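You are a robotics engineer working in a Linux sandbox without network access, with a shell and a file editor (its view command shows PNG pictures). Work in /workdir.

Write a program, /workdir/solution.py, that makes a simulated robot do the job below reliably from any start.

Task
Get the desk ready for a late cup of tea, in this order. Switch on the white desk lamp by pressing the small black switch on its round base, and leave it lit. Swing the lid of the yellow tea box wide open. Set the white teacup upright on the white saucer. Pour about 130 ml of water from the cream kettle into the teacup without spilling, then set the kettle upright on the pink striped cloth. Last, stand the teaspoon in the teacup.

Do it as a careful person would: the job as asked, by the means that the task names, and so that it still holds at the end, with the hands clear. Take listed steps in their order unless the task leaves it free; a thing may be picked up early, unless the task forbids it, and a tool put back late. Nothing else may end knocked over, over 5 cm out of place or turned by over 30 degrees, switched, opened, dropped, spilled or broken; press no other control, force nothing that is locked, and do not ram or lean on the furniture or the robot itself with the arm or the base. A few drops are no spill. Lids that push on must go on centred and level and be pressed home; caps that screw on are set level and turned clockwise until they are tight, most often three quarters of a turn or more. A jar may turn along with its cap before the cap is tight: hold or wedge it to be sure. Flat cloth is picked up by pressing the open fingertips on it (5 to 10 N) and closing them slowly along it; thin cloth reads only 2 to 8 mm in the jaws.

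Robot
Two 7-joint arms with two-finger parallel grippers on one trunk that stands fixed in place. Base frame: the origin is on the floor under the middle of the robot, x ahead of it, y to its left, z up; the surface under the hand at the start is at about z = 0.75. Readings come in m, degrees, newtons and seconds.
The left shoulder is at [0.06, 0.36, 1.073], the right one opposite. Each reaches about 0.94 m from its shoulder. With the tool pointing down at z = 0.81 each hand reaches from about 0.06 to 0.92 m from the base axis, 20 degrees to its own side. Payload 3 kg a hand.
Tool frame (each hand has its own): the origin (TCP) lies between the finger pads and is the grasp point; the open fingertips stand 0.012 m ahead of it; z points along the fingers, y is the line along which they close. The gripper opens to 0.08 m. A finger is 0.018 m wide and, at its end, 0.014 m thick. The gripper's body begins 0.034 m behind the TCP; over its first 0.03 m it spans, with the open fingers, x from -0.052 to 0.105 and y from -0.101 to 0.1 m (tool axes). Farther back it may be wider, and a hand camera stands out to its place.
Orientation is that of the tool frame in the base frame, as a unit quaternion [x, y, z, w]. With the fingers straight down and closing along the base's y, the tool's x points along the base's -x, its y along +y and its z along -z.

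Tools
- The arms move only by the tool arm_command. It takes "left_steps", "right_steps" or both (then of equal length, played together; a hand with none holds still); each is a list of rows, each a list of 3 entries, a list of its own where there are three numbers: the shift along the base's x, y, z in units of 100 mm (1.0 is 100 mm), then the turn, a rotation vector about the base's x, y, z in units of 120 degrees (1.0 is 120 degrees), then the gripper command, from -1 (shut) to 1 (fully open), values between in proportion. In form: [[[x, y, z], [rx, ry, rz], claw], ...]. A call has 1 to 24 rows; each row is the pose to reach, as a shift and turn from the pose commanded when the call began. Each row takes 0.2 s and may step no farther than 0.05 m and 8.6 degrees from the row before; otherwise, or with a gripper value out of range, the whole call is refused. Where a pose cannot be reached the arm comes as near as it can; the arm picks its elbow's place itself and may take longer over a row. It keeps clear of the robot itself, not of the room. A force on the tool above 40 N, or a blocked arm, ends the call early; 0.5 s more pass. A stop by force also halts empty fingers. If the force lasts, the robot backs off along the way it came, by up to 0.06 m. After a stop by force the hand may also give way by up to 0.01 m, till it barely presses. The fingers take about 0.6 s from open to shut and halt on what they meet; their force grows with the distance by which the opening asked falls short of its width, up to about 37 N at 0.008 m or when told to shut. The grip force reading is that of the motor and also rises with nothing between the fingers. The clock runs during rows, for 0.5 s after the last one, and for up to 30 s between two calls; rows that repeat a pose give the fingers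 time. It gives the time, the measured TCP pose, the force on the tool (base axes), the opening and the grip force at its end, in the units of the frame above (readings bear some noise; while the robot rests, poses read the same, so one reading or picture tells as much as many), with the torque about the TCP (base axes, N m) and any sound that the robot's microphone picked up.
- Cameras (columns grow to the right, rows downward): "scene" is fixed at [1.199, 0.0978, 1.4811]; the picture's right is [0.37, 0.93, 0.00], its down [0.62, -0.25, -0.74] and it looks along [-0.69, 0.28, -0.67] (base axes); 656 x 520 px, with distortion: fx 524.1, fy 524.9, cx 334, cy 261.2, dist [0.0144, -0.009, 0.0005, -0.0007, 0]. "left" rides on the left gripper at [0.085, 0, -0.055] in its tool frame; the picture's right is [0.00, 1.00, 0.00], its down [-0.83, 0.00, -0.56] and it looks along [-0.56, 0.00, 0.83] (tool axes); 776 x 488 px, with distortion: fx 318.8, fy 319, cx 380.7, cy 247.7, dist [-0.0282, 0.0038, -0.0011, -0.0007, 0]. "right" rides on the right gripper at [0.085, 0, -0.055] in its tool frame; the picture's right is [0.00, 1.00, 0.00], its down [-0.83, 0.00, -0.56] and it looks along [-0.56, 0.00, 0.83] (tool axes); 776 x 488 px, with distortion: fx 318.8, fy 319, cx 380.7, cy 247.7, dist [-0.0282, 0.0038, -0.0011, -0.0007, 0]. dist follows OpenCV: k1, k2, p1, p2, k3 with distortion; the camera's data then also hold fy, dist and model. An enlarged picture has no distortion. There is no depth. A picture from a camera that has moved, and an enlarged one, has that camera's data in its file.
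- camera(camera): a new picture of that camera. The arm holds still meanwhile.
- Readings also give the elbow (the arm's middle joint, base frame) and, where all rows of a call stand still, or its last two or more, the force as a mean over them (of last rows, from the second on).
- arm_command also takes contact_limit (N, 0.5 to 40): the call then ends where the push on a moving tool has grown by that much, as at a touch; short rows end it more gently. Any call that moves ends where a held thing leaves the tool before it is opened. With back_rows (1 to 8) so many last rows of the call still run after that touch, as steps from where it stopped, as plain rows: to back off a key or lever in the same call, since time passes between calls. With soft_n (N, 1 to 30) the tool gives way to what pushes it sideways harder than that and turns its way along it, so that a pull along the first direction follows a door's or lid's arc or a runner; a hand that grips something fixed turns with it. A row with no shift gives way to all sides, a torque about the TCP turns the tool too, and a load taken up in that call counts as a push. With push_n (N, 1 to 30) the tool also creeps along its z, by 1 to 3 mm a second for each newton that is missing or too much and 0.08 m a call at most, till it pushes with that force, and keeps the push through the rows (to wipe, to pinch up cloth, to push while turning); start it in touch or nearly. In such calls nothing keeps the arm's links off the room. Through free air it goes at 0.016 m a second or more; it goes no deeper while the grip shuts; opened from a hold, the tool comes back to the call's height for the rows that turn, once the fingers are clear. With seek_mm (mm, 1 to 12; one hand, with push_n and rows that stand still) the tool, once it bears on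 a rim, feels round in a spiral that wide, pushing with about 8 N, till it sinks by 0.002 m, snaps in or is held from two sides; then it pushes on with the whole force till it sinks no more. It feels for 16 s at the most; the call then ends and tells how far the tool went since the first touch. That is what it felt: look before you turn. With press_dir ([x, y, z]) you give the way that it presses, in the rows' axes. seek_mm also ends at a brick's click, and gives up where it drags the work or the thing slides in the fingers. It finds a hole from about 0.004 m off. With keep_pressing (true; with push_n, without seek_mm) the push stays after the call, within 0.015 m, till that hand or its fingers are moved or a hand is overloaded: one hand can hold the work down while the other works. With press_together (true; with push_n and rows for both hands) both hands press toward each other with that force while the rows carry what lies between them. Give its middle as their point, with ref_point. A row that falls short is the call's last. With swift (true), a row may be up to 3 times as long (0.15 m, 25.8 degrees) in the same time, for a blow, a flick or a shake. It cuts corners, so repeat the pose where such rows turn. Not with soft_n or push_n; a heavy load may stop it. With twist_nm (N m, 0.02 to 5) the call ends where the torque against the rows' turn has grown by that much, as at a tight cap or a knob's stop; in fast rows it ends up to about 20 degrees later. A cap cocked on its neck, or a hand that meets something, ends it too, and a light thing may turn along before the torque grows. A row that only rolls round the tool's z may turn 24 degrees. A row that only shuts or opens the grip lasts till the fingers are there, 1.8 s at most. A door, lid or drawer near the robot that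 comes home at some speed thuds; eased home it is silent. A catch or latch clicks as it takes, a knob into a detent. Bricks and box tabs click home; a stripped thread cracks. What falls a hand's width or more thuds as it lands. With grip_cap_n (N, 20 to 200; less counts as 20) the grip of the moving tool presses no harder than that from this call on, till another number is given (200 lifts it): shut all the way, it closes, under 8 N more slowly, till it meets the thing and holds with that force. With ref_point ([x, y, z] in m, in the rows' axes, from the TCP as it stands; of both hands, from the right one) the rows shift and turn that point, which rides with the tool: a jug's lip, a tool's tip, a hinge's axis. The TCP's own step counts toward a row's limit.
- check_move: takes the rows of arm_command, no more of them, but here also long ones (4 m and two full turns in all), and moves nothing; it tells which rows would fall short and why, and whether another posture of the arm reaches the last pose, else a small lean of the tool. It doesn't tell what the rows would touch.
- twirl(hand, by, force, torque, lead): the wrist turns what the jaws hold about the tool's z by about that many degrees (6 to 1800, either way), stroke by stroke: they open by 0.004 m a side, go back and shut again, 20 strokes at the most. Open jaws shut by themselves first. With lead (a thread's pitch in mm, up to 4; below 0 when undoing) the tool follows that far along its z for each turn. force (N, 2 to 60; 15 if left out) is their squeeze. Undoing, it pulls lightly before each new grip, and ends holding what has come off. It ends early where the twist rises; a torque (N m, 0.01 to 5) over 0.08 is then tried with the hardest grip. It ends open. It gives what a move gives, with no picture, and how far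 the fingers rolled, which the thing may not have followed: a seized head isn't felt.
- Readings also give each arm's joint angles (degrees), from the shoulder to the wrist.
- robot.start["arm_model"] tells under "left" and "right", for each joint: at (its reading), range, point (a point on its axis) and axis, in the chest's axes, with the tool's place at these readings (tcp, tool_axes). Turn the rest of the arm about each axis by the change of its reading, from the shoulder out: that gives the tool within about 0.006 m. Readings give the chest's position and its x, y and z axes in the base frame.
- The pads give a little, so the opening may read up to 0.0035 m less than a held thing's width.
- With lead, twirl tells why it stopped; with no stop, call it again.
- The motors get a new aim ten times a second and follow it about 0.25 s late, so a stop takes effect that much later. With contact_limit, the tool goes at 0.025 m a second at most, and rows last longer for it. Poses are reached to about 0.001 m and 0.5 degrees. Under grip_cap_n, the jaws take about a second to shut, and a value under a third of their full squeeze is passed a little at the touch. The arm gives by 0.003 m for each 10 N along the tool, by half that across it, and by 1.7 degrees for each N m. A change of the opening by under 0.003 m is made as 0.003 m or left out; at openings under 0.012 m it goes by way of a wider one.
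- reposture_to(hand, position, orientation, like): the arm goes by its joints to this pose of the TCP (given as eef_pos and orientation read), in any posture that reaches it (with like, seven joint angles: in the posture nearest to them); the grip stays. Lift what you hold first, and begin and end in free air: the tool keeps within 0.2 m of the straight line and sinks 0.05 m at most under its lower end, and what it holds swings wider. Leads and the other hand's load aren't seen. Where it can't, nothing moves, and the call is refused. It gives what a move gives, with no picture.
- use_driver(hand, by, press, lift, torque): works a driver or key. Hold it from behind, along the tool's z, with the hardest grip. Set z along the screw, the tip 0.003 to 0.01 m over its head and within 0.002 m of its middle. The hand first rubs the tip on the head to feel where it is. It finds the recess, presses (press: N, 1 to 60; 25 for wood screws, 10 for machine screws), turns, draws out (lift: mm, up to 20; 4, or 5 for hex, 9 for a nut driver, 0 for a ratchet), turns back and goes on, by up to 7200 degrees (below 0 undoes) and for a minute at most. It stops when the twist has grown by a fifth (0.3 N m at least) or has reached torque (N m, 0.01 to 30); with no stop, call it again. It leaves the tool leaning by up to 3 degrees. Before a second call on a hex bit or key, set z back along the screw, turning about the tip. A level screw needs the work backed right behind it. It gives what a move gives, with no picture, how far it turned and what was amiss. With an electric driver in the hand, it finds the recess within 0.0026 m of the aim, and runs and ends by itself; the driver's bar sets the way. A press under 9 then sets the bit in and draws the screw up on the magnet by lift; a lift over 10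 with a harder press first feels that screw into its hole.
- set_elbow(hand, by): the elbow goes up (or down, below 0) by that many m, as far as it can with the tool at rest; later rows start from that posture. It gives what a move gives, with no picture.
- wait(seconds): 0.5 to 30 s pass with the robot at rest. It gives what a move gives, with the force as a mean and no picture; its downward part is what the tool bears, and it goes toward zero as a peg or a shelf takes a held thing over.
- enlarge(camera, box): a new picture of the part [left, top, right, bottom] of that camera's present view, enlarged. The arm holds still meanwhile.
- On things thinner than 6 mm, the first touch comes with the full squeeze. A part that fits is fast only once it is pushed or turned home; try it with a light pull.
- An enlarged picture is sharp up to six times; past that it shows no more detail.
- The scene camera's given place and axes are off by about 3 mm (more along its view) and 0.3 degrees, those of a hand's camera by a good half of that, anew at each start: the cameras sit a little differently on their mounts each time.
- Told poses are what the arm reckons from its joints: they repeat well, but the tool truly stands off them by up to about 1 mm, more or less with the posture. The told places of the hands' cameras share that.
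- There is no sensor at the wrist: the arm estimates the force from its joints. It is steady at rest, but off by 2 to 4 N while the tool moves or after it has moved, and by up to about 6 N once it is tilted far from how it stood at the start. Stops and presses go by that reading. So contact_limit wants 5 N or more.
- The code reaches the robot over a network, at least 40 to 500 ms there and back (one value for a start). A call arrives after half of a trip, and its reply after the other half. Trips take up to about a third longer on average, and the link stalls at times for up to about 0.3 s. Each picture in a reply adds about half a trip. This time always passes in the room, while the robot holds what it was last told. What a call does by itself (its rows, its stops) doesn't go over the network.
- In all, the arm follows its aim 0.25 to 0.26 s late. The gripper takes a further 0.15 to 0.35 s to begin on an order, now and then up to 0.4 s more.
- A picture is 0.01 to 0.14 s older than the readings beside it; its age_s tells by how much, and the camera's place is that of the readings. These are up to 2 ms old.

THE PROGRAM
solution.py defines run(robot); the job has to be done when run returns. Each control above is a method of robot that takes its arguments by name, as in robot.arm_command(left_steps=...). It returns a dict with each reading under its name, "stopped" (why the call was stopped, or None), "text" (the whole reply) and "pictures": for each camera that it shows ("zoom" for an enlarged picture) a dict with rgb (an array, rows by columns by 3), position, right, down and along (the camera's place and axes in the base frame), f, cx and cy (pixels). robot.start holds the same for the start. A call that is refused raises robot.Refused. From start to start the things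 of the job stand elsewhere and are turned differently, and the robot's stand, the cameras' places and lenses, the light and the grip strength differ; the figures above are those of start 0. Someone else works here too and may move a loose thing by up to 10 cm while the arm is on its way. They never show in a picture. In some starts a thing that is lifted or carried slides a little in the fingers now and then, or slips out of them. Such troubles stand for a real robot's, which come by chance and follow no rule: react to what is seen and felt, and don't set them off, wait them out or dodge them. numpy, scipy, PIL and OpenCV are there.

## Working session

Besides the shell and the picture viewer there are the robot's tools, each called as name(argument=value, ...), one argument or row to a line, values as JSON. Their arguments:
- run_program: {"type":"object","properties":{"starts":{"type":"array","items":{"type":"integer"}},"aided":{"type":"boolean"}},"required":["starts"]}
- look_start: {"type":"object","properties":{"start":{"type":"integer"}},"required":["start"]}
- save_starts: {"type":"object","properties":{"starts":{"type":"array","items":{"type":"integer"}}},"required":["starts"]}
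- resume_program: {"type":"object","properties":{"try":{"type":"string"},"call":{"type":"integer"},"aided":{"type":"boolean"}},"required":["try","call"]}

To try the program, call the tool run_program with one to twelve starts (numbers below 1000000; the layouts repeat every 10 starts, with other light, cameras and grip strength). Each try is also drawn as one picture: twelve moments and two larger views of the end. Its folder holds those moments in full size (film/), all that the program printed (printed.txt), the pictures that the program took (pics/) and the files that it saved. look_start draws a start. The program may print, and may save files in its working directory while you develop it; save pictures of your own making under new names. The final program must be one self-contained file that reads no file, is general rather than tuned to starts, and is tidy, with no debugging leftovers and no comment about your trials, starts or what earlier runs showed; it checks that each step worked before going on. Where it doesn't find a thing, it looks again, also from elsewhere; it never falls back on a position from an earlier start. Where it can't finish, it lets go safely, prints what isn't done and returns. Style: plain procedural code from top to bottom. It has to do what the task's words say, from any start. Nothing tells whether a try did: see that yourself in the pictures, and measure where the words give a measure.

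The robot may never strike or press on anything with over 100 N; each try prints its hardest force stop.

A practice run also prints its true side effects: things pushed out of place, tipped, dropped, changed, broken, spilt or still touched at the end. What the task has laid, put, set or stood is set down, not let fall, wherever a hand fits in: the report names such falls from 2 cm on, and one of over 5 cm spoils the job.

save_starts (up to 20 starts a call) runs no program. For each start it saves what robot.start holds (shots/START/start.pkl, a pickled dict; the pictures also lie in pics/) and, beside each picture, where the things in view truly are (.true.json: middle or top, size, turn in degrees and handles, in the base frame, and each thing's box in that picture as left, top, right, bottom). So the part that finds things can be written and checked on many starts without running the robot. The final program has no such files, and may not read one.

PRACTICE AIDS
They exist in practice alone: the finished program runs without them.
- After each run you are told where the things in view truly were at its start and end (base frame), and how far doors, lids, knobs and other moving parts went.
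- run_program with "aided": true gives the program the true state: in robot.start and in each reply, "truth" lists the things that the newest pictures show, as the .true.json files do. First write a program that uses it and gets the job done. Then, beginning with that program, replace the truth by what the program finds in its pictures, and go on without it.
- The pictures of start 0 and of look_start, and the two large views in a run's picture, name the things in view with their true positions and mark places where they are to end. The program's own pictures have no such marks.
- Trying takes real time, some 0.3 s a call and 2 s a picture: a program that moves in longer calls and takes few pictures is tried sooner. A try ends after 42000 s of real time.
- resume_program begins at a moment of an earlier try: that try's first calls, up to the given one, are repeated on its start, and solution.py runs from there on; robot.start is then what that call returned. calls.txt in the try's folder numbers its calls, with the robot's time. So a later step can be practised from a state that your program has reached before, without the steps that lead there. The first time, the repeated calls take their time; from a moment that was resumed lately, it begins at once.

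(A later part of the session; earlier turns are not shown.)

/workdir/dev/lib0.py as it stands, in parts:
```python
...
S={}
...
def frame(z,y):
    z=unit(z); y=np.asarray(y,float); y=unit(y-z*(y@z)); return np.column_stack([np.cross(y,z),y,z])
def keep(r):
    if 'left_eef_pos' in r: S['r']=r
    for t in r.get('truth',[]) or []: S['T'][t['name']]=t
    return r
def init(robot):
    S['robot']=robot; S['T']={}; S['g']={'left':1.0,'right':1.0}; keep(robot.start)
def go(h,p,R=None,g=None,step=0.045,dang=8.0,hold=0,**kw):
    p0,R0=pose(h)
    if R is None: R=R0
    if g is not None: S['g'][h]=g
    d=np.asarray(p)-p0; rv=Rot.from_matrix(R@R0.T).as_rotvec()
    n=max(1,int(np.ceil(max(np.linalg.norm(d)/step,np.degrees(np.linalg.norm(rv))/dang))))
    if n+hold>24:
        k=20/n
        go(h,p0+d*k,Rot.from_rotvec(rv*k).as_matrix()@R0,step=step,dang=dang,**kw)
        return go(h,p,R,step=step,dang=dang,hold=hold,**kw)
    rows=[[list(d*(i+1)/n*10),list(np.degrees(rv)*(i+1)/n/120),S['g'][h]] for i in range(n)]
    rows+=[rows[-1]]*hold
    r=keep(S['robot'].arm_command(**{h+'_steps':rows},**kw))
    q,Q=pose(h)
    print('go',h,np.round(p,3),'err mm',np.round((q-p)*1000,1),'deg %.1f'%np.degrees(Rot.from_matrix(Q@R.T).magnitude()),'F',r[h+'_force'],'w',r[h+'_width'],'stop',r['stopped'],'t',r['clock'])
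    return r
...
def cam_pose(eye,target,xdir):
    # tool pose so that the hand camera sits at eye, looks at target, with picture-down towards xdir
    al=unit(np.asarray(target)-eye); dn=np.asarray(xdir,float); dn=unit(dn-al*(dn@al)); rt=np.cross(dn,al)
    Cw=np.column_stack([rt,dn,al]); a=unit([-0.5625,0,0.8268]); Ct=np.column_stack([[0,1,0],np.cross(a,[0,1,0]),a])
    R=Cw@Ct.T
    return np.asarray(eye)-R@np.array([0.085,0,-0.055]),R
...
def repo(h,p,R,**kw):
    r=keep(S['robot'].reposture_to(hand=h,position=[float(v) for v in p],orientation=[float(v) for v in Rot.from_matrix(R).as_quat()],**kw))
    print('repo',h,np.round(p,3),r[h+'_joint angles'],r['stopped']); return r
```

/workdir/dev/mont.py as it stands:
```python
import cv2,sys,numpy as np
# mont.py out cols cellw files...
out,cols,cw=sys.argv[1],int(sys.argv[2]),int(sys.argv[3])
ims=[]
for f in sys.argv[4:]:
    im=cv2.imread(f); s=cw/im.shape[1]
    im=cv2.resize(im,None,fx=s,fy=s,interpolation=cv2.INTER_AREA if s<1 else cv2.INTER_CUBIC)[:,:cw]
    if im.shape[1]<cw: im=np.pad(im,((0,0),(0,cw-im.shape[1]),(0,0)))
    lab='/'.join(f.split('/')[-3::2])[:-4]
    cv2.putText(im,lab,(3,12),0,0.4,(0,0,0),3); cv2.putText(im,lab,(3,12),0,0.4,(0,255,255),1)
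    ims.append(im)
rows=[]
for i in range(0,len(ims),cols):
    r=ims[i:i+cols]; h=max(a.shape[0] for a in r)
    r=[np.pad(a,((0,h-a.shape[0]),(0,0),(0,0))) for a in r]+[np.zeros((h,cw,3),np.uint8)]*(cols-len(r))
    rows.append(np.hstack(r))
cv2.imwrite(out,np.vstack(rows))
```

View /workdir/view/m.png

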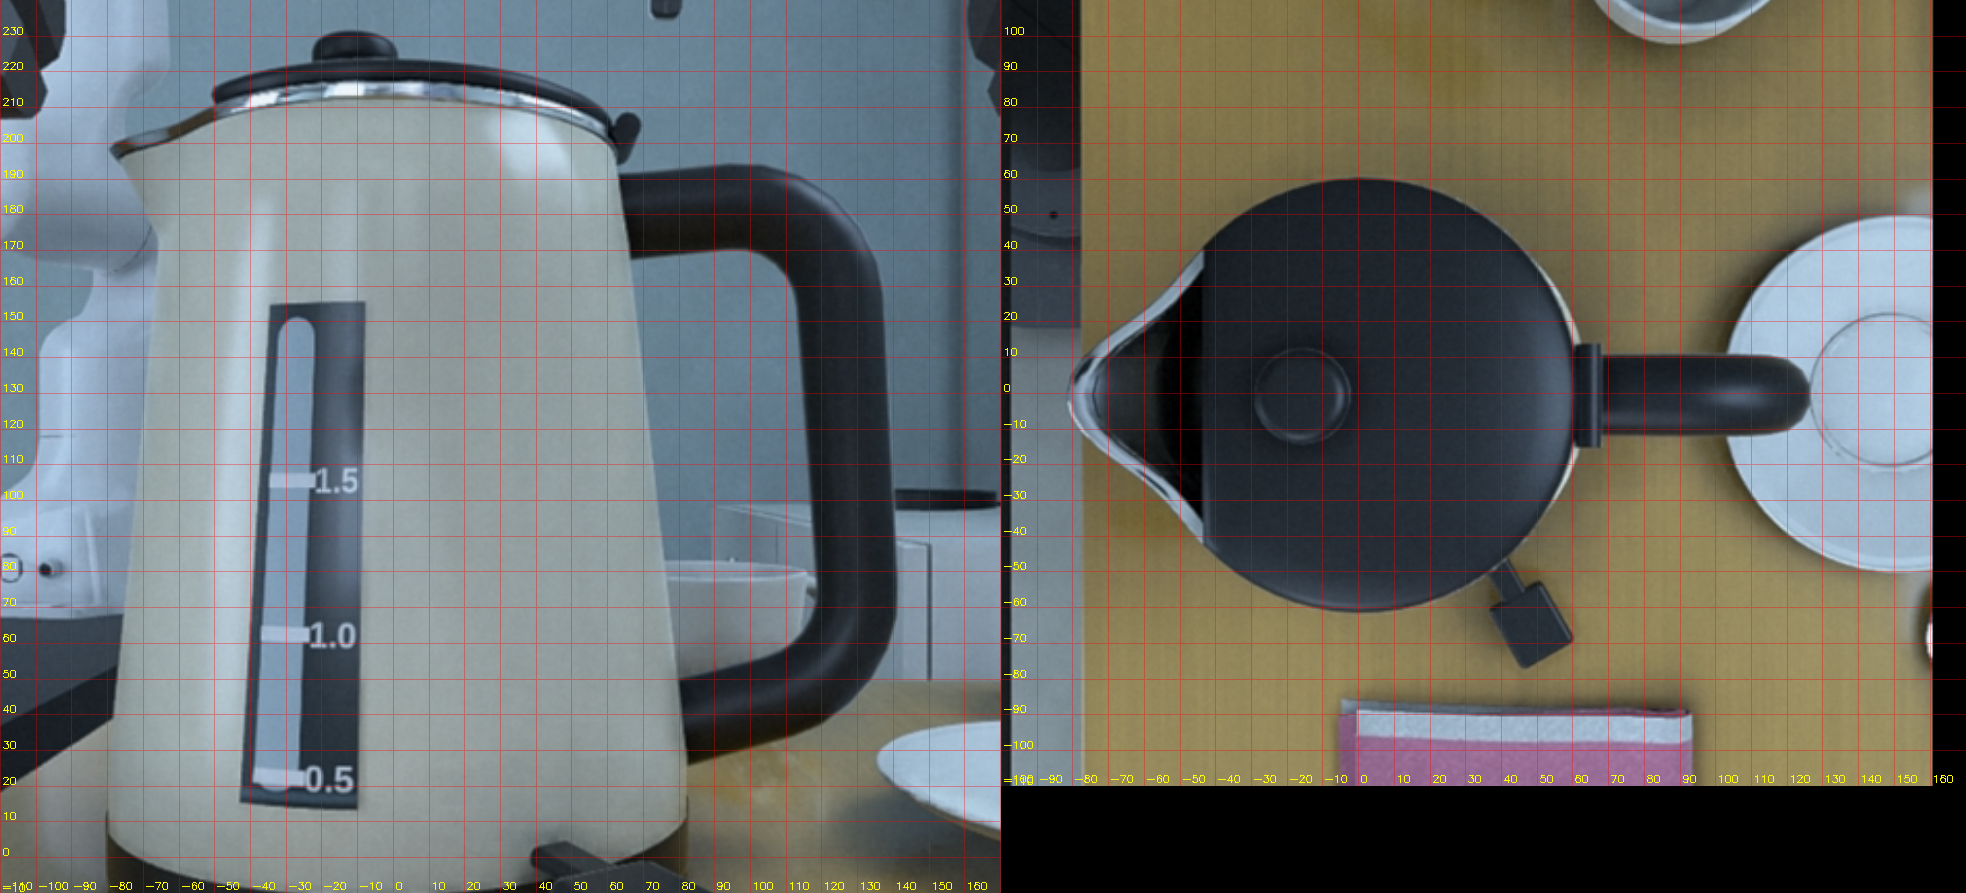

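View /workdir/view/m2.png

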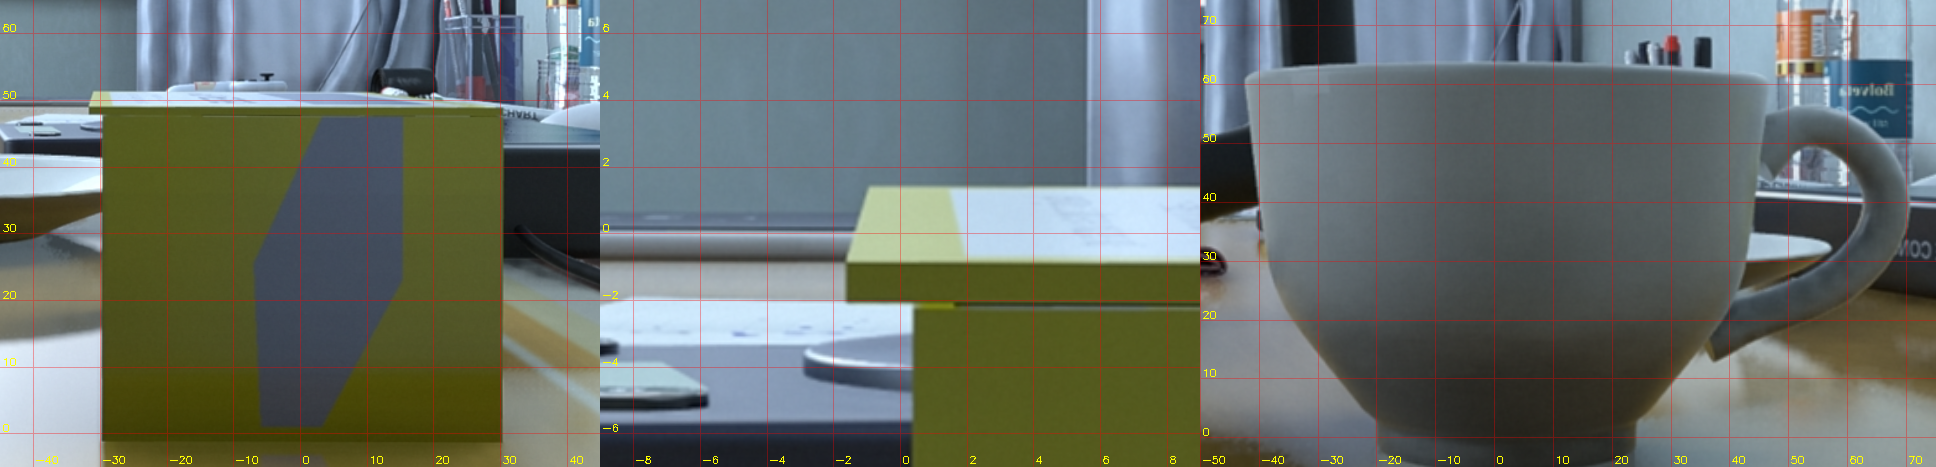

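```bash
cd /workdir
cat > dev/e4.py <<'E'
def kettle():
    t=S['T']['kettle']; a=np.radians(t['yaw']); u=np.array([np.cos(a),np.sin(a),0]); c=np.array(t['centre'])-0.031*u; c[2]=0.75
    return c,u
def look():
    r=keep(S['robot'].camera(camera='scene')); t=S['T']['kettle']; print('   kettle',t['centre'],t['yaw'],t['tilt'],t['foot_top_z'],t['handles'])
def weigh(h):
    r=keep(S['robot'].wait(seconds=1.5)); print('   F',r[h+'_mean force'],'T',r[h+'_torque'],'w',r[h+'_width'],'gf',r[h+'_grasp_force'],r[h+'_eef_pos'],r[h+'_orientation'])
def run(robot):
    init(robot); T=S['T']; Z=np.array([0,0,1.0]); h='right'
    c,u=kettle(); v=np.cross(Z,u)
    for (gu,gz,tilt) in ((0.085,0.180,0),(0.115,0.172,45),(0.126,0.13,70)):
        a=np.radians(tilt); zt=-Z*np.cos(a)-u*np.sin(a)
        R=frame(zt,-v); 
        p=c+u*gu+Z*gz-zt*0.002
        if tilt==0: repo(h,p-zt*0.12,R)
        go(h,p-zt*0.08,R,g=1); go(h,p,R,hold=2,step=0.02); weigh(h)
        go(h,p,R,g=-1,hold=5); weigh(h)
        go(h,p+Z*0.02,R,step=0.005); weigh(h); look()
        go(h,p+Z*0.04,R,step=0.005); weigh(h); look()
        go(h,p+Z*0.0,R,step=0.005); weigh(h); look()
        go(h,p,R,g=1,hold=3); go(h,p-zt*0.08,R); look()
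        c,u=kettle(); v=np.cross(Z,u)
E
cat dev/lib0.py dev/e4.py > solution.py
```

```text
(no output)
```

run_program(
  starts=[2],
  aided=true,
)

```text
start 2: the program ran to its end; ended at 82 s after 52 calls; force stops 2, the hardest at 52 N; side effects: none; picture: runs/006_start2/film.png
truly, at the start (base frame, m): desk lamp switch middle [0.893, -0.166, 0.772], slid to -0.0 (shut 0.0, open 0.002); tea box lid middle [0.649, -0.12, 0.8], turned to -0.0 degrees (shut 0.0, open 115.0); teacup middle [0.485, -0.103, 0.781], turned 21.0 degrees; saucer middle [0.57, -0.29, 0.76], turned -90.0 degrees; kettle middle [0.391, -0.29, 0.848], turned 0.0 degrees; dish cloth middle [0.41, -0.5, 0.753], its own corners [[0.334, -0.423, 0.751], [0.333, -0.43, 0.753], [0.337, -0.429, 0.754], [0.341, -0.426, 0.756]], 27% lying open; teaspoon middle [0.6, -0.44, 0.757], turned 90.0 degrees; kettle lid middle [0.363, -0.289, 0.949], turned to -0.0 degrees (shut 0.0, open 82.0); kettle switch middle [0.415, -0.387, 0.772], turned to -0.0 degrees (shut 0.0, open 14.0); scale power key middle [0.588, -0.554, 0.766], slid to -0.0 (shut 0.0, open 0.002); tea box middle [0.65, -0.12, 0.774], turned -90.0 degrees
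truly, at the end (base frame, m): desk lamp switch middle [0.893, -0.166, 0.772], slid to -0.0 (shut 0.0, open 0.002); tea box lid middle [0.649, -0.12, 0.8], turned to -0.0 degrees (shut 0.0, open 115.0); teacup middle [0.485, -0.103, 0.781], turned 21.0 degrees; saucer middle [0.594, -0.293, 0.76], turned -95.0 degrees; kettle middle [0.457, -0.291, 0.848], turned 1.0 degrees; dish cloth middle [0.41, -0.5, 0.753], its own corners [[0.334, -0.423, 0.751], [0.333, -0.43, 0.753], [0.337, -0.429, 0.754], [0.341, -0.426, 0.756]], 27% lying open; teaspoon middle [0.6, -0.44, 0.757], turned 90.0 degrees; kettle lid middle [0.429, -0.291, 0.949], turned to -0.0 degrees (shut 0.0, open 82.0); game console middle [0.74, -0.31, 0.767], turned -90.0 degrees; kettle switch middle [0.482, -0.387, 0.772], turned to 0.0 degrees (shut 0.0, open 14.0); tea box middle [0.65, -0.12, 0.774], turned -90.0 degrees; wallet middle [0.775, -0.45, 0.759], turned -78.0 degrees; scale power key middle [0.588, -0.554, 0.766], slid to -0.0 (shut 0.0, open 0.002); desk lamp middle [0.89, -0.081, 0.978], turned -145.0 degrees; computer mouse middle [0.885, -0.48, 0.769], turned -28.0 degrees; desk scale middle [0.656, -0.62, 0.759], turned -98.0 degrees
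truly, parts that move: desk lamp switch slides from 0 (shut) to 2 (open) mm: -0 at the start, -0 to -0 on the way, -0 at the end; tea box lid turns from 0 (shut) to 115 (open) degrees: -0 at the start, -0 to -0 on the way, -0 at the end; kettle lid turns from 0 (shut) to 82 (open) degrees: -0 at the start, -0 to -0 on the way, -0 at the end; kettle switch turns from 0 (shut) to 14 (open) degrees: -0 at the start, -0 to -0 on the way, 0 at the end; scale power key slides from 0 (shut) to 2 (open) mm: -0 at the start, -0 to -0 on the way, -0 at the end; scale tare key slides from 0 (shut) to 2 (open) mm: -0 at the start, -0 to -0 on the way, -0 at the end
-0.2909, 0.9637] [0.925, 0.002, -0.379, 0.0]
   kettle [0.474, -0.291, 0.87] 0.0 14 [0.749, 0.992] [[0.561, -0.29, 0.908]]
go right [ 0.539 -0.291  0.923] err mm [1.6 0.3 3.2] deg 1.0 F [3.5, 0.6, -2.9] w 0.0238 stop None t 48.7
   F [3.42, 1.17, -1.73] T [-0.06, 0.21, -0.04] w 0.0238 gf 37.9 [0.541, -0.2912, 0.9263] [0.921, 0.001, -0.39, -0.002]
   kettle [0.456, -0.291, 0.849] 0.0 1 [0.75, 0.949] [[0.55, -0.29, 0.866]]
go right [ 0.539 -0.291  0.923] err mm [-2.5  0.3 -3.9] deg 0.5 F [-1.7, 0.7, -1.5] w 0.0798 stop None t 52.6
go right [ 0.596 -0.291  0.98 ] err mm [ 0.2 -0.5  0.4] deg 0.2 F [-0.4, 0.9, -1.0] w 0.0798 stop None t 53.7
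   kettle [0.456, -0.29, 0.848] 0.0 0 [0.75, 0.946] [[0.549, -0.29, 0.863]]
go right [ 0.628 -0.29   0.908] err mm [-7.7 -0.2 14.3] deg 4.9 F [-1.0, 1.9, -1.7] w 0.0798 stop None t 56.2
go right [ 0.553 -0.29   0.881] err mm [0.3 0.9 0.4] deg 0.2 F [-0.2, 2.3, -0.9] w 0.0798 stop None t 58.1
   F [-0.2, 2.08, -1.62] T [0.06, 0.21, 0.11] w 0.0798 gf 0.0 [0.5528, -0.2898, 0.8812] [0.819, 0.0, -0.574, -0.002]
go right [ 0.553 -0.29   0.881] err mm [ 0.4 -0.4 -0.1] deg 0.3 F [-2.1, -0.6, 0.3] w 0.0227 stop None t 62.2
   F [-2.0, -0.58, 0.36] T [-0.12, 0.13, 0.04] w 0.0227 gf 37.7 [0.5533, -0.2904, 0.8806] [0.818, -0.001, -0.575, 0.0]
go right [ 0.553 -0.29   0.901] err mm [0.7 0.6 0. ] deg 0.4 F [1.0, 1.2, -7.5] w 0.0231 stop None t 66.0
   F [0.53, 1.72, -8.42] T [-0.16, -0.14, -0.18] w 0.0227 gf 38.0 [0.5535, -0.2894, 0.9009] [0.821, 0.0, -0.571, 0.001]
   kettle [0.46, -0.29, 0.858] 1.0 6 [0.749, 0.968] [[0.551, -0.289, 0.884]]
go right [ 0.553 -0.29   0.921] err mm [-0.5 -0.3 -0.4] deg 0.5 F [-1.3, 1.4, -11.3] w 0.0231 stop None t 70.0
   F [0.02, 1.08, -8.77] T [-0.13, -0.06, 0.0] w 0.0227 gf 38.0 [0.5526, -0.2906, 0.9204] [0.821, 0.001, -0.571, 0.001]
   kettle [0.465, -0.291, 0.868] 1.0 13 [0.749, 0.988] [[0.553, -0.29, 0.904]]
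go right [ 0.553 -0.29   0.881] err mm [1.4 0.6 1.6] deg 0.7 F [4.7, 1.1, -2.2] w 0.0231 stop None t 74.7
   F [4.46, 1.33, -2.45] T [-0.11, 0.08, 0.16] w 0.0227 gf 38.2 [0.5543, -0.2895, 0.8823] [0.816, 0.0, -0.578, -0.002]
   kettle [0.458, -0.291, 0.849] 1.0 1 [0.75, 0.948] [[0.551, -0.289, 0.865]]
go right [ 0.553 -0.29   0.881] err mm [-1.7  0.1 -2.3] deg 0.3 F [-1.4, 1.9, -1.3] w 0.0801 stop None t 79.9
go right [ 0.628 -0.29   0.908] err mm [-20.9  -0.9  -7.3] deg 0.2 F [-0.7, 1.8, -2.4] w 0.0801 stop None t 81.3
   kettle [0.457, -0.291, 0.848] 1.0 0 [0.75, 0.946] [[0.55, -0.289, 0.863]]
```

```bash
cd /workdir; cut -c1-220 runs/006*/printed.txt | head -36; python3 dev/mont.py view/m.png 3 500 $(ls runs/006*/pics/*scene.png | sed -n '2,13p')
```

```text
repo right [ 0.445 -0.29   1.052] [91.4, -74.9, -62.6, 142.5, -59.1, 93.6, -121.4] None
go right [ 0.445 -0.29   1.012] err mm [ 0.1  0.2 -0.3] deg 0.2 F [0.3, 0.0, -1.1] w 0.0801 stop None t 4.6
go right [ 0.445 -0.29   0.932] err mm [-0.5  0.2  0.1] deg 0.4 F [0.9, 0.1, 0.7] w 0.0801 stop None t 6.5
   F [0.87, 0.1, 0.69] T [-0.09, 0.11, 0.21] w 0.0801 gf 0.1 [0.4445, -0.2899, 0.9321] [1.0, 0.002, 0.002, 0.002]
go right [ 0.445 -0.29   0.932] err mm [ 0.7 -0.7  0.4] deg 0.3 F [0.6, -0.9, -0.4] w 0.0234 stop None t 10.6
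   F [0.68, -1.14, -0.48] T [0.07, -0.03, 0.02] w 0.0234 gf 38.2 [0.4457, -0.2907, 0.9324] [1.0, -0.001, -0.002, 0.0]
go right [ 0.445 -0.29   0.952] err mm [-0.5  0.7 -0.7] deg 0.4 F [-1.0, -0.4, -12.1] w 0.0238 stop None t 14.2
   F [-1.29, -0.82, -11.72] T [0.0, -0.37, -0.07] w 0.0238 gf 38.0 [0.4444, -0.2897, 0.9523] [1.0, 0.0, 0.003, 0.0]
   kettle [0.401, -0.289, 0.861] 0.0 8 [0.749, 0.973] [[0.492, -0.289, 0.888]]
go right [ 0.445 -0.29   0.972] err mm [-0.2  0.  -0.6] deg 0.5 F [0.1, 0.9, -12.6] w 0.0238 stop None t 18.2
   F [-0.42, -0.05, -12.63] T [0.04, -0.19, -0.15] w 0.0238 gf 38.0 [0.445, -0.2901, 0.9718] [1.0, 0.0, -0.001, 0.0]
   kettle [0.417, -0.289, 0.874] 0.0 17 [0.749, 1.0] [[0.502, -0.289, 0.916]]
go right [ 0.445 -0.29   0.932] err mm [10.1  0.2 36. ] deg 0.6 F [3.1, 0.4, -6.0] w 0.0238 stop stopped in row 7 (right hand): the force on the tool passed its limit at 44 N (the readings are from after the stop); the c
   F [2.58, 0.72, -5.34] T [0.06, -0.29, -0.12] w 0.0238 gf 37.9 [0.455, -0.2901, 0.9681] [1.0, -0.002, 0.003, -0.004]
   kettle [0.429, -0.289, 0.874] 0.0 17 [0.748, 1.0] [[0.514, -0.289, 0.916]]
go right [ 0.445 -0.29   0.932] err mm [14.  -0.4 31.7] deg 1.6 F [6.3, 1.0, 2.0] w 0.064 stop stopped in row 2 (right hand): the force on the tool passed its limit at 52 N (the readings are from after the stop); the com
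go right [ 0.445 -0.29   1.012] err mm [-2.   0.5 -1.5] deg 0.3 F [-0.6, -0.2, 0.3] w 0.0798 stop None t 27.6
   kettle [0.454, -0.291, 0.848] 0.0 0 [0.75, 0.946] [[0.548, -0.29, 0.863]]
go right [ 0.596 -0.291  0.98 ] err mm [-0.2  0.2  0.3] deg 0.5 F [-0.4, 0.5, -1.2] w 0.0798 stop None t 29.8
go right [ 0.539 -0.291  0.923] err mm [-0.4  0.  -0.2] deg 0.3 F [-0.6, 0.0, -1.0] w 0.0798 stop None t 31.9
   F [-0.62, 0.04, -0.91] T [0.12, -0.02, 0.0] w 0.0798 gf 0.1 [0.539, -0.2909, 0.9232] [0.925, 0.001, -0.381, 0.002]
go right [ 0.539 -0.291  0.923] err mm [ 0.4 -0.2 -0.2] deg 0.4 F [0.0, 0.7, -1.6] w 0.0238 stop None t 35.9
   F [-0.05, 0.73, -1.59] T [-0.05, 0.03, -0.09] w 0.0238 gf 38.2 [0.5398, -0.2912, 0.9232] [0.923, 0.002, -0.385, 0.0]
go right [ 0.539 -0.291  0.943] err mm [-0.  -0.3  0.1] deg 0.6 F [-1.7, 0.7, -10.0] w 0.0238 stop None t 39.8
   F [-1.81, 1.4, -10.2] T [-0.26, -0.26, -0.02] w 0.0238 gf 38.2 [0.5395, -0.2911, 0.9438] [0.925, -0.003, -0.38, 0.001]
   kettle [0.463, -0.291, 0.859] 0.0 7 [0.749, 0.97] [[0.554, -0.291, 0.885]]
go right [ 0.539 -0.291  0.963] err mm [ 0.8 -0.1  0.2] deg 0.5 F [-1.3, 1.1, -11.9] w 0.0238 stop None t 43.7
   F [-1.04, 0.97, -11.28] T [-0.23, -0.2, -0.14] w 0.0238 gf 37.9 [0.5403, -0.2909, 0.9637] [0.925, 0.002, -0.379, 0.0]
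   kettle [0.474, -0.291, 0.87] 0.0 14 [0.749, 0.992] [[0.561, -0.29, 0.908]]
go right [ 0.539 -0.291  0.923] err mm [1.6 0.3 3.2] deg 1.0 F [3.5, 0.6, -2.9] w 0.0238 stop None t 48.7
   F [3.42, 1.17, -1.73] T [-0.06, 0.21, -0.04] w 0.0238 gf 37.9 [0.541, -0.2912, 0.9263] [0.921, 0.001, -0.39, -0.002]
   kettle [0.456, -0.291, 0.849] 0.0 1 [0.75, 0.949] [[0.55, -0.29, 0.866]]
go right [ 0.539 -0.291  0.923] err mm [-2.5  0.3 -3.9] deg 0.5 F [-1.7, 0.7, -1.5] w 0.0798 stop None t 52.6
go right [ 0.596 -0.291  0.98 ] err mm [ 0.2 -0.5  0.4] deg 0.2 F [-0.4, 0.9, -1.0] w 0.0798 stop None t 53.7
   kettle [0.456, -0.29, 0.848] 0.0 0 [0.75, 0.946] [[0.549, -0.29, 0.863]]
go right [ 0.628 -0.29   0.908] err mm [-7.7 -0.2 14.3] deg 4.9 F [-1.0, 1.9, -1.7] w 0.0798 stop None t 56.2
```

View /workdir/view/m.png

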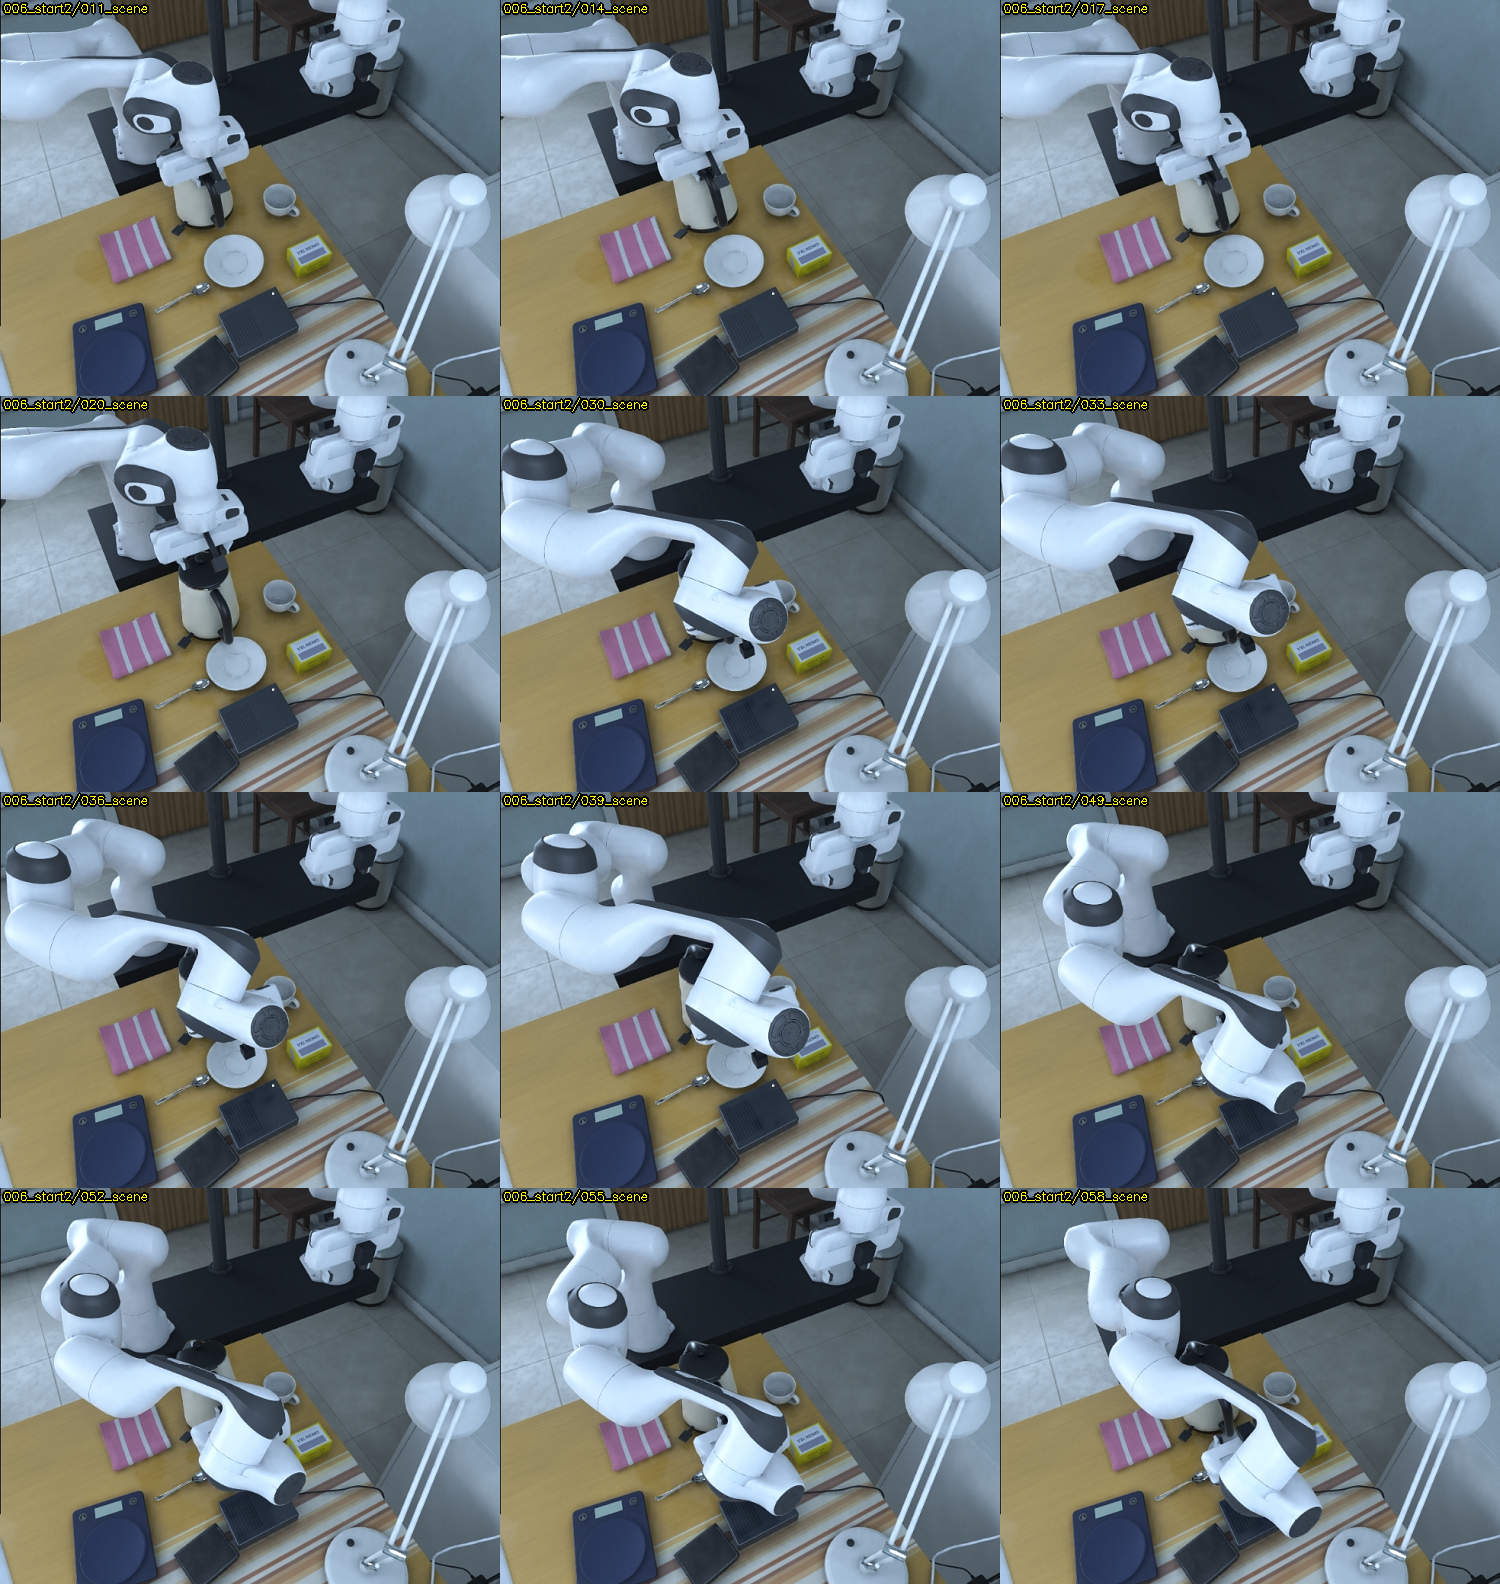

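```bash
cd /workdir
cat > dev/e5.py <<'E'
def kettle():
    t=S['T']['kettle']; a=np.radians(t['yaw']); u=np.array([np.cos(a),np.sin(a),0]); c=np.array(t['centre'])-0.031*u; c[2]=0.75
    return c,u
def look():
    r=keep(S['robot'].camera(camera='left')); t=S['T']['kettle']; print('   kettle',t['centre'],t['yaw'],t['tilt'],t['foot_top_z'],t['handles'])
def weigh(h):
    r=keep(S['robot'].wait(seconds=1.0)); print('   F',r[h+'_mean force'],'T',r[h+'_torque'],'w',r[h+'_width'],'gf',r[h+'_grasp_force'])
def run(robot):
    init(robot); T=S['T']; Z=np.array([0,0,1.0]); h='right'
    c,u=kettle(); v=np.cross(Z,u)
    p,R=cam_pose(c+[0.05,0.42,0.2],c+[0.05,0,0.17],[0,0,1.0])
    repo('left',p+[0,0,0.1],R); go('left',p,R)
    zt=Rot.from_rotvec(Z*np.radians(5)).apply(v)
    R=frame(zt,-Z); print(R)
    p=c+u*0.090+Z*0.181-zt*0.002
    repo(h,p-zt*0.12+Z*0.1,R)
    go(h,p-zt*0.08,R,g=0.25); go(h,p,R,hold=2,step=0.02); weigh(h); look()
    go(h,p,R,g=-1,hold=5); weigh(h)
    for dz in (0.01,0.025,0.05,0.08):
        go(h,p+Z*dz,R,step=0.005); weigh(h); look()
    for a in (15,30,40):
        go(h,p+Z*0.08,Rot.from_rotvec(-v*np.radians(a)).as_matrix()@R,dang=2); weigh(h); look()
    for a in (15,0,-15,-30):
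        go(h,p+Z*0.08,Rot.from_rotvec(-v*np.radians(a)).as_matrix()@R,dang=2); weigh(h); look()
E
cat dev/lib0.py dev/e5.py > solution.py
```

```text
(no output)
```

run_program(
  starts=[2],
  aided=true,
)

```text
start 2: the program ran to its end; ended at 59 s after 42 calls; force stops 6, the hardest at 63 N; side effects: kettle is still touched; picture: runs/007_start2/film.png
truly, at the start (base frame, m): desk lamp switch middle [0.893, -0.166, 0.772], slid to -0.0 (shut 0.0, open 0.002); tea box lid middle [0.649, -0.12, 0.8], turned to -0.0 degrees (shut 0.0, open 115.0); teacup middle [0.485, -0.103, 0.781], turned 21.0 degrees; saucer middle [0.57, -0.29, 0.76], turned -90.0 degrees; kettle middle [0.391, -0.29, 0.848], turned 0.0 degrees; dish cloth middle [0.41, -0.5, 0.753], its own corners [[0.334, -0.423, 0.751], [0.333, -0.43, 0.753], [0.337, -0.429, 0.754], [0.341, -0.426, 0.756]], 27% lying open; teaspoon middle [0.6, -0.44, 0.757], turned 90.0 degrees; kettle lid middle [0.363, -0.289, 0.949], turned to -0.0 degrees (shut 0.0, open 82.0); kettle switch middle [0.415, -0.387, 0.772], turned to -0.0 degrees (shut 0.0, open 14.0); scale power key middle [0.588, -0.554, 0.766], slid to -0.0 (shut 0.0, open 0.002); tea box middle [0.65, -0.12, 0.774], turned -90.0 degrees
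truly, at the end (base frame, m): desk lamp switch middle [0.893, -0.166, 0.772], slid to -0.0 (shut 0.0, open 0.002); tea box lid middle [0.649, -0.12, 0.8], turned to -0.0 degrees (shut 0.0, open 115.0); teacup middle [0.485, -0.103, 0.781], turned 21.0 degrees; saucer middle [0.57, -0.29, 0.76], turned -90.0 degrees; kettle middle [0.41, -0.295, 0.848], turned -9.0 degrees; dish cloth middle [0.41, -0.5, 0.753], its own corners [[0.334, -0.423, 0.751], [0.333, -0.43, 0.753], [0.337, -0.429, 0.754], [0.341, -0.426, 0.756]], 27% lying open; teaspoon middle [0.6, -0.44, 0.757], turned 90.0 degrees; kettle lid middle [0.382, -0.29, 0.949], turned to -0.0 degrees (shut 0.0, open 82.0); kettle switch middle [0.418, -0.394, 0.772], turned to 0.0 degrees (shut 0.0, open 14.0); tea box middle [0.65, -0.12, 0.774], turned -90.0 degrees; game console middle [0.74, -0.31, 0.767], turned -90.0 degrees; scale power key middle [0.588, -0.554, 0.766], slid to -0.0 (shut 0.0, open 0.002); wallet middle [0.775, -0.45, 0.759], turned -78.0 degrees
truly, parts that move: desk lamp switch slides from 0 (shut) to 2 (open) mm: -0 at the start, -0 to -0 on the way, -0 at the end; tea box lid turns from 0 (shut) to 115 (open) degrees: -0 at the start, -0 to -0 on the way, -0 at the end; kettle lid turns from 0 (shut) to 82 (open) degrees: -0 at the start, -0 to -0 on the way, -0 at the end; kettle switch turns from 0 (shut) to 14 (open) degrees: -0 at the start, -0 to -0 on the way, 0 at the end; scale power key slides from 0 (shut) to 2 (open) mm: -0 at the start, -0 to -0 on the way, -0 at the end; scale tare key slides from 0 (shut) to 2 (open) mm: -0 at the start, -0 to -0 on the way, -0 at the end
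 in row 7 (right hand): the force on the tool passed its limit at 43 N (the readings are from after the stop); the commanded pose is now the measured one t 20.6
   F [1.8, 1.84, 2.78] T [-0.45, 0.11, 0.12] w 0.0 gf 0.0
   kettle [0.419, -0.3, 0.848] -7.0 0 [0.75, 0.946] [[0.512, -0.311, 0.863]]
go right [ 0.45  -0.292  0.981] err mm [ 0.1 -1.1 -0.7] deg 0.9 F [3.3, 0.0, -1.5] w 0.0 stop None t 24.1
   F [2.66, -0.14, -0.53] T [-0.43, 0.04, -0.07] w 0.0 gf 0.1
   kettle [0.417, -0.296, 0.848] -6.0 0 [0.75, 0.946] [[0.51, -0.306, 0.863]]
go right [ 0.45  -0.292  1.011] err mm [-0.6  0.8 -0.1] deg 0.4 F [1.9, 0.3, -1.7] w 0.0 stop None t 28.1
   F [1.43, 0.19, -1.22] T [-0.39, 0.03, -0.04] w 0.0 gf 0.1
   kettle [0.417, -0.295, 0.848] -6.0 0 [0.75, 0.946] [[0.51, -0.305, 0.863]]
go right [ 0.45  -0.292  1.011] err mm [0.1 0.6 0.5] deg 0.8 F [-1.0, 3.2, -0.8] w 0.0 stop None t 32.4
   F [-0.85, 3.2, -0.84] T [-0.07, 0.18, -0.03] w 0.0 gf 0.0
   kettle [0.417, -0.295, 0.848] -6.0 0 [0.75, 0.946] [[0.51, -0.305, 0.863]]
go right [ 0.45  -0.292  1.011] err mm [-0.2  0.1 -0.3] deg 0.4 F [-1.5, 3.3, -1.8] w 0.0 stop None t 36.6
   F [-0.94, 2.94, -1.87] T [0.02, 0.25, 0.06] w 0.0 gf 0.1
   kettle [0.417, -0.295, 0.848] -6.0 0 [0.75, 0.946] [[0.51, -0.305, 0.863]]
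go right [ 0.45  -0.292  1.011] err mm [-0.2  0.1 -0.3] deg 0.2 F [-0.6, 3.2, -0.3] w 0.0 stop None t 40.4
   F [-0.64, 3.15, -0.33] T [-0.19, 0.23, -0.01] w 0.0 gf 0.0
   kettle [0.417, -0.295, 0.848] -6.0 0 [0.75, 0.946] [[0.51, -0.305, 0.863]]
go right [ 0.45  -0.292  1.011] err mm [ 0.  -0.1 -0.1] deg 0.5 F [0.6, 3.0, -1.5] w 0.0 stop None t 45.7
   F [0.23, 3.01, -0.06] T [-0.29, 0.31, 0.08] w 0.0 gf 0.0
   kettle [0.417, -0.295, 0.848] -6.0 0 [0.75, 0.946] [[0.51, -0.305, 0.863]]
go right [ 0.45  -0.292  1.011] err mm [ 0.4 -0.2  0.4] deg 0.6 F [-0.7, 3.7, -1.0] w 0.0 stop None t 49.9
   F [-0.79, 3.73, -0.96] T [-0.17, 0.21, 0.1] w 0.0 gf 0.1
   kettle [0.417, -0.295, 0.848] -6.0 0 [0.75, 0.946] [[0.51, -0.305, 0.863]]
go right [ 0.45  -0.292  1.011] err mm [ 0.3 -1.7  1.5] deg 5.7 F [3.9, 0.0, 0.2] w 0.0 stop None t 54.1
   F [3.92, -0.26, 1.15] T [-0.6, -0.11, 0.45] w 0.0 gf 0.1
   kettle [0.411, -0.295, 0.848] -8.0 0 [0.75, 0.946] [[0.504, -0.309, 0.863]]
go right [ 0.45  -0.292  1.011] err mm [-1.6 -1.6  2. ] deg 20.2 F [3.3, -2.0, 2.5] w 0.0 stop None t 57.1
   F [2.85, -2.36, 1.73] T [-0.66, -0.11, 0.13] w 0.0 gf 0.1
   kettle [0.41, -0.295, 0.848] -9.0 0 [0.75, 0.946] [[0.502, -0.31, 0.863]]
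```

```bash
cd /workdir; cut -c1-260 runs/007*/printed.txt | head -20; python3 dev/mont.py view/m.png 3 600 $(ls runs/007*/pics/*left.png | sed -n '2,4p') runs/007*/film/0[1-3]*
```

```text
repo left [0.41  0.034 1.083] [105.1, -57.8, -74.0, 153.0, -30.6, 19.9, -37.0] None
go left [0.41  0.034 0.983] err mm [ 0.4  0.3 -0.7] deg 0.1 F [2.4, 0.9, -1.0] w 0.0801 stop None t 4.5
[[ 0.9961947   0.         -0.08715574]
 [ 0.08715574 -0.          0.9961947 ]
 [ 0.         -1.          0.        ]]
repo right [ 0.461 -0.412  1.031] [18.8, 9.8, -40.8, 136.5, 40.5, 112.3, 53.2] stopped (right hand): the force on the tool passed its limit at 63 N (the readings are from after the stop); the commanded pose is now the measured one
go right [ 0.457 -0.372  0.931] err mm [-63.5  30.9  57.9] deg 49.0 F [1.4, 5.9, 5.7] w 0.0493 stop stopped in row 4 (right hand): the force on the tool passed its limit at 54 N (the readings are from after the stop); the commanded pose is now the measured one
go right [ 0.45  -0.292  0.931] err mm [-48.6 -46.8  58.9] deg 40.4 F [-4.8, 1.0, 4.4] w 0.0465 stop stopped in row 3 (right hand): the force on the tool passed its limit at 54 N (the readings are from after the stop); the commanded pose is now the measured on
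   F [-3.01, 0.99, 1.91] T [-0.05, 0.16, -0.1] w 0.0437 gf 0.1
   kettle [0.408, -0.306, 0.848] -15.0 0 [0.75, 0.946] [[0.499, -0.331, 0.863]]
go right [ 0.45  -0.292  0.931] err mm [-25.3 -31.9  40.8] deg 23.1 F [-0.8, 4.2, -1.4] w 0.0 stop stopped in row 5 (right hand): the force on the tool passed its limit at 49 N (the readings are from after the stop); the commanded pose is now the measured one 
   F [-0.56, 2.29, 1.2] T [-0.07, 0.28, 0.04] w 0.0 gf 0.0
go right [ 0.45  -0.292  0.941] err mm [-13.3 -26.   28.4] deg 14.2 F [-0.4, 3.1, 0.0] w 0.0 stop stopped in row 6 (right hand): the force on the tool passed its limit at 47 N (the readings are from after the stop); the commanded pose is now the measured one t
   F [-0.2, 2.86, -0.1] T [-0.09, 0.14, 0.04] w 0.0 gf 0.0
   kettle [0.41, -0.304, 0.848] -14.0 0 [0.75, 0.946] [[0.501, -0.327, 0.863]]
go right [ 0.45  -0.292  0.956] err mm [ 4.7 -9.  11.7] deg 0.4 F [1.6, 3.0, 3.3] w 0.0 stop stopped in row 7 (right hand): the force on the tool passed its limit at 43 N (the readings are from after the stop); the commanded pose is now the measured one t 20.6
   F [1.8, 1.84, 2.78] T [-0.45, 0.11, 0.12] w 0.0 gf 0.0
   kettle [0.419, -0.3, 0.848] -7.0 0 [0.75, 0.946] [[0.512, -0.311, 0.863]]
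go right [ 0.45  -0.292  0.981] err mm [ 0.1 -1.1 -0.7] deg 0.9 F [3.3, 0.0, -1.5] w 0.0 stop None t 24.1
   F [2.66, -0.14, -0.53] T [-0.43, 0.04, -0.07] w 0.0 gf 0.1
```

View /workdir/view/m.png

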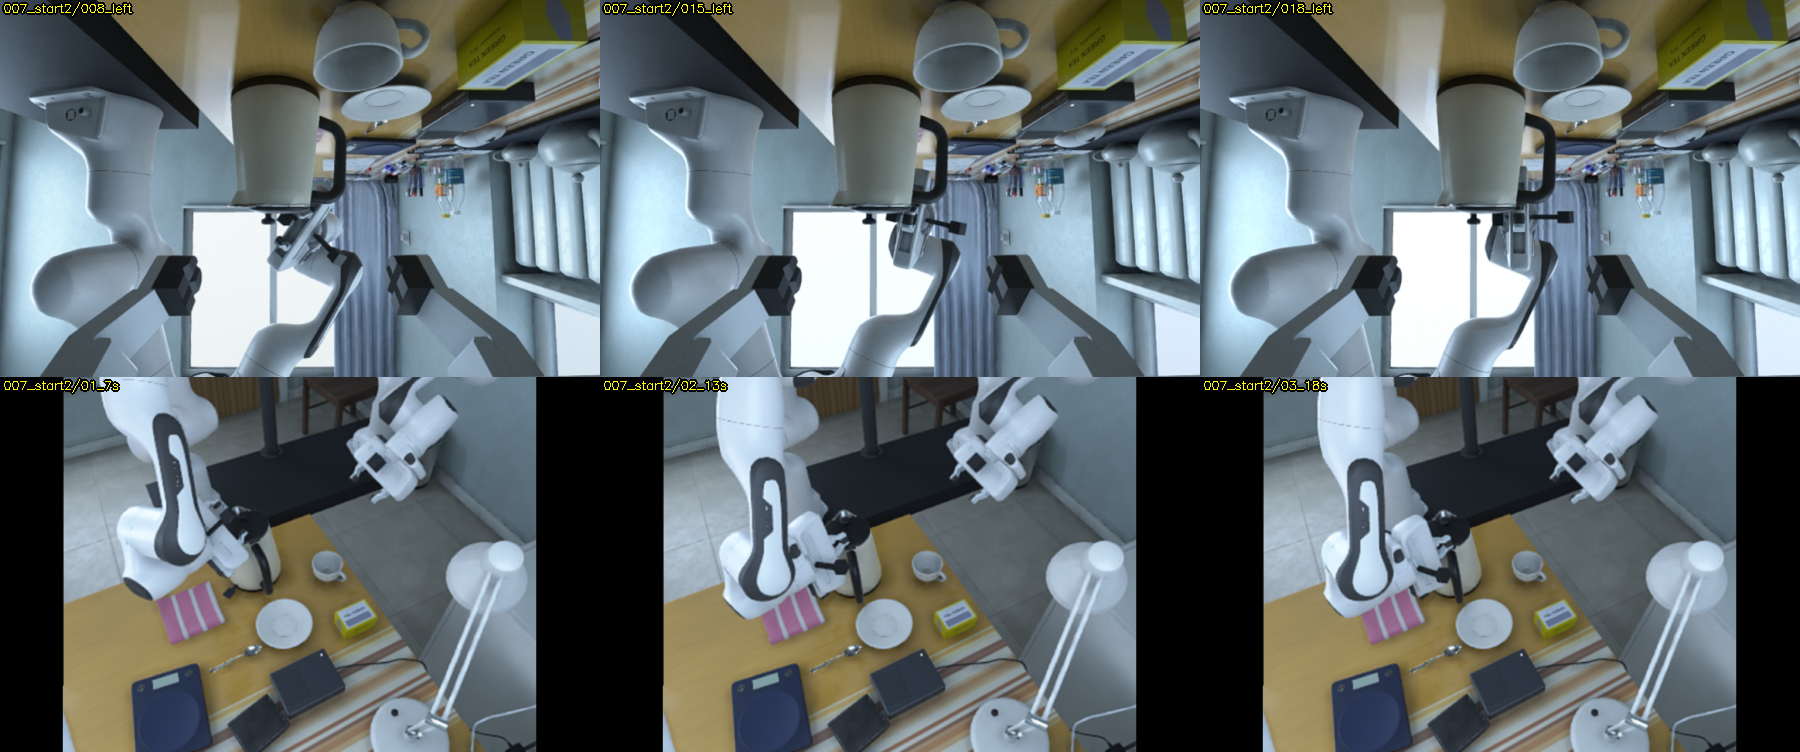

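```bash
cd /workdir; cat > dev/e6.py <<'E'
import json
def run(robot):
    init(robot); rng=np.random.default_rng(1); log=[]
    go('left',[0.35,0.55,1.25]); go('right',[0.4,-0.4,1.25])
    def rec(h,tag):
        r=S['r']; log.append(dict(h=h,tag=tag,q=r[h+'_joint angles'],p=r[h+'_eef_pos'],o=r[h+'_orientation'],t=r['clock']))
    for h,sg in (('right',-1),('left',1)):
        rec(h,'start')
        for i in range(14):
            p=np.array([rng.uniform(0.3,0.6),sg*rng.uniform(0.2,0.6),rng.uniform(1.2,1.3)])
            R=Rot.from_rotvec([rng.uniform(-1,1),rng.uniform(-1,0.6),0]).as_matrix()@Rot.from_rotvec([0,0,rng.uniform(-1.3,1.3)]).as_matrix()@frame([0,0,-1],[0,1,0])
            go(h,p,R); rec(h,'go')
            if i%4==3:
                keep(robot.arm_command(**{h+'_steps':[[[0,0,0],[0,0,0],1]]*15})); rec(h,'still')
                keep(robot.set_elbow(hand=h,by=-0.12)); rec(h,'elbow')
                keep(robot.arm_command(**{h+'_steps':[[[0,0,0],[0,0,0],1]]*15})); rec(h,'still')
                keep(robot.camera(camera='scene')); rec('left','pic'); rec('right','pic')
        go(h,[0.35,0.55*sg,1.25],frame([0,0,-1],[0,1,0]))
    json.dump(log,open('log.json','w'))
E
cat dev/lib0.py dev/e6.py > solution.py; sed -i "s/^    print('go'/    if S.get('v',1): print('go'/" dev/lib0.py; sed -i "s/init(robot); rng/init(robot); S['v']=0; rng/" dev/e6.py; cat dev/lib0.py dev/e6.py > solution.py
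```

```text
(no output)
```

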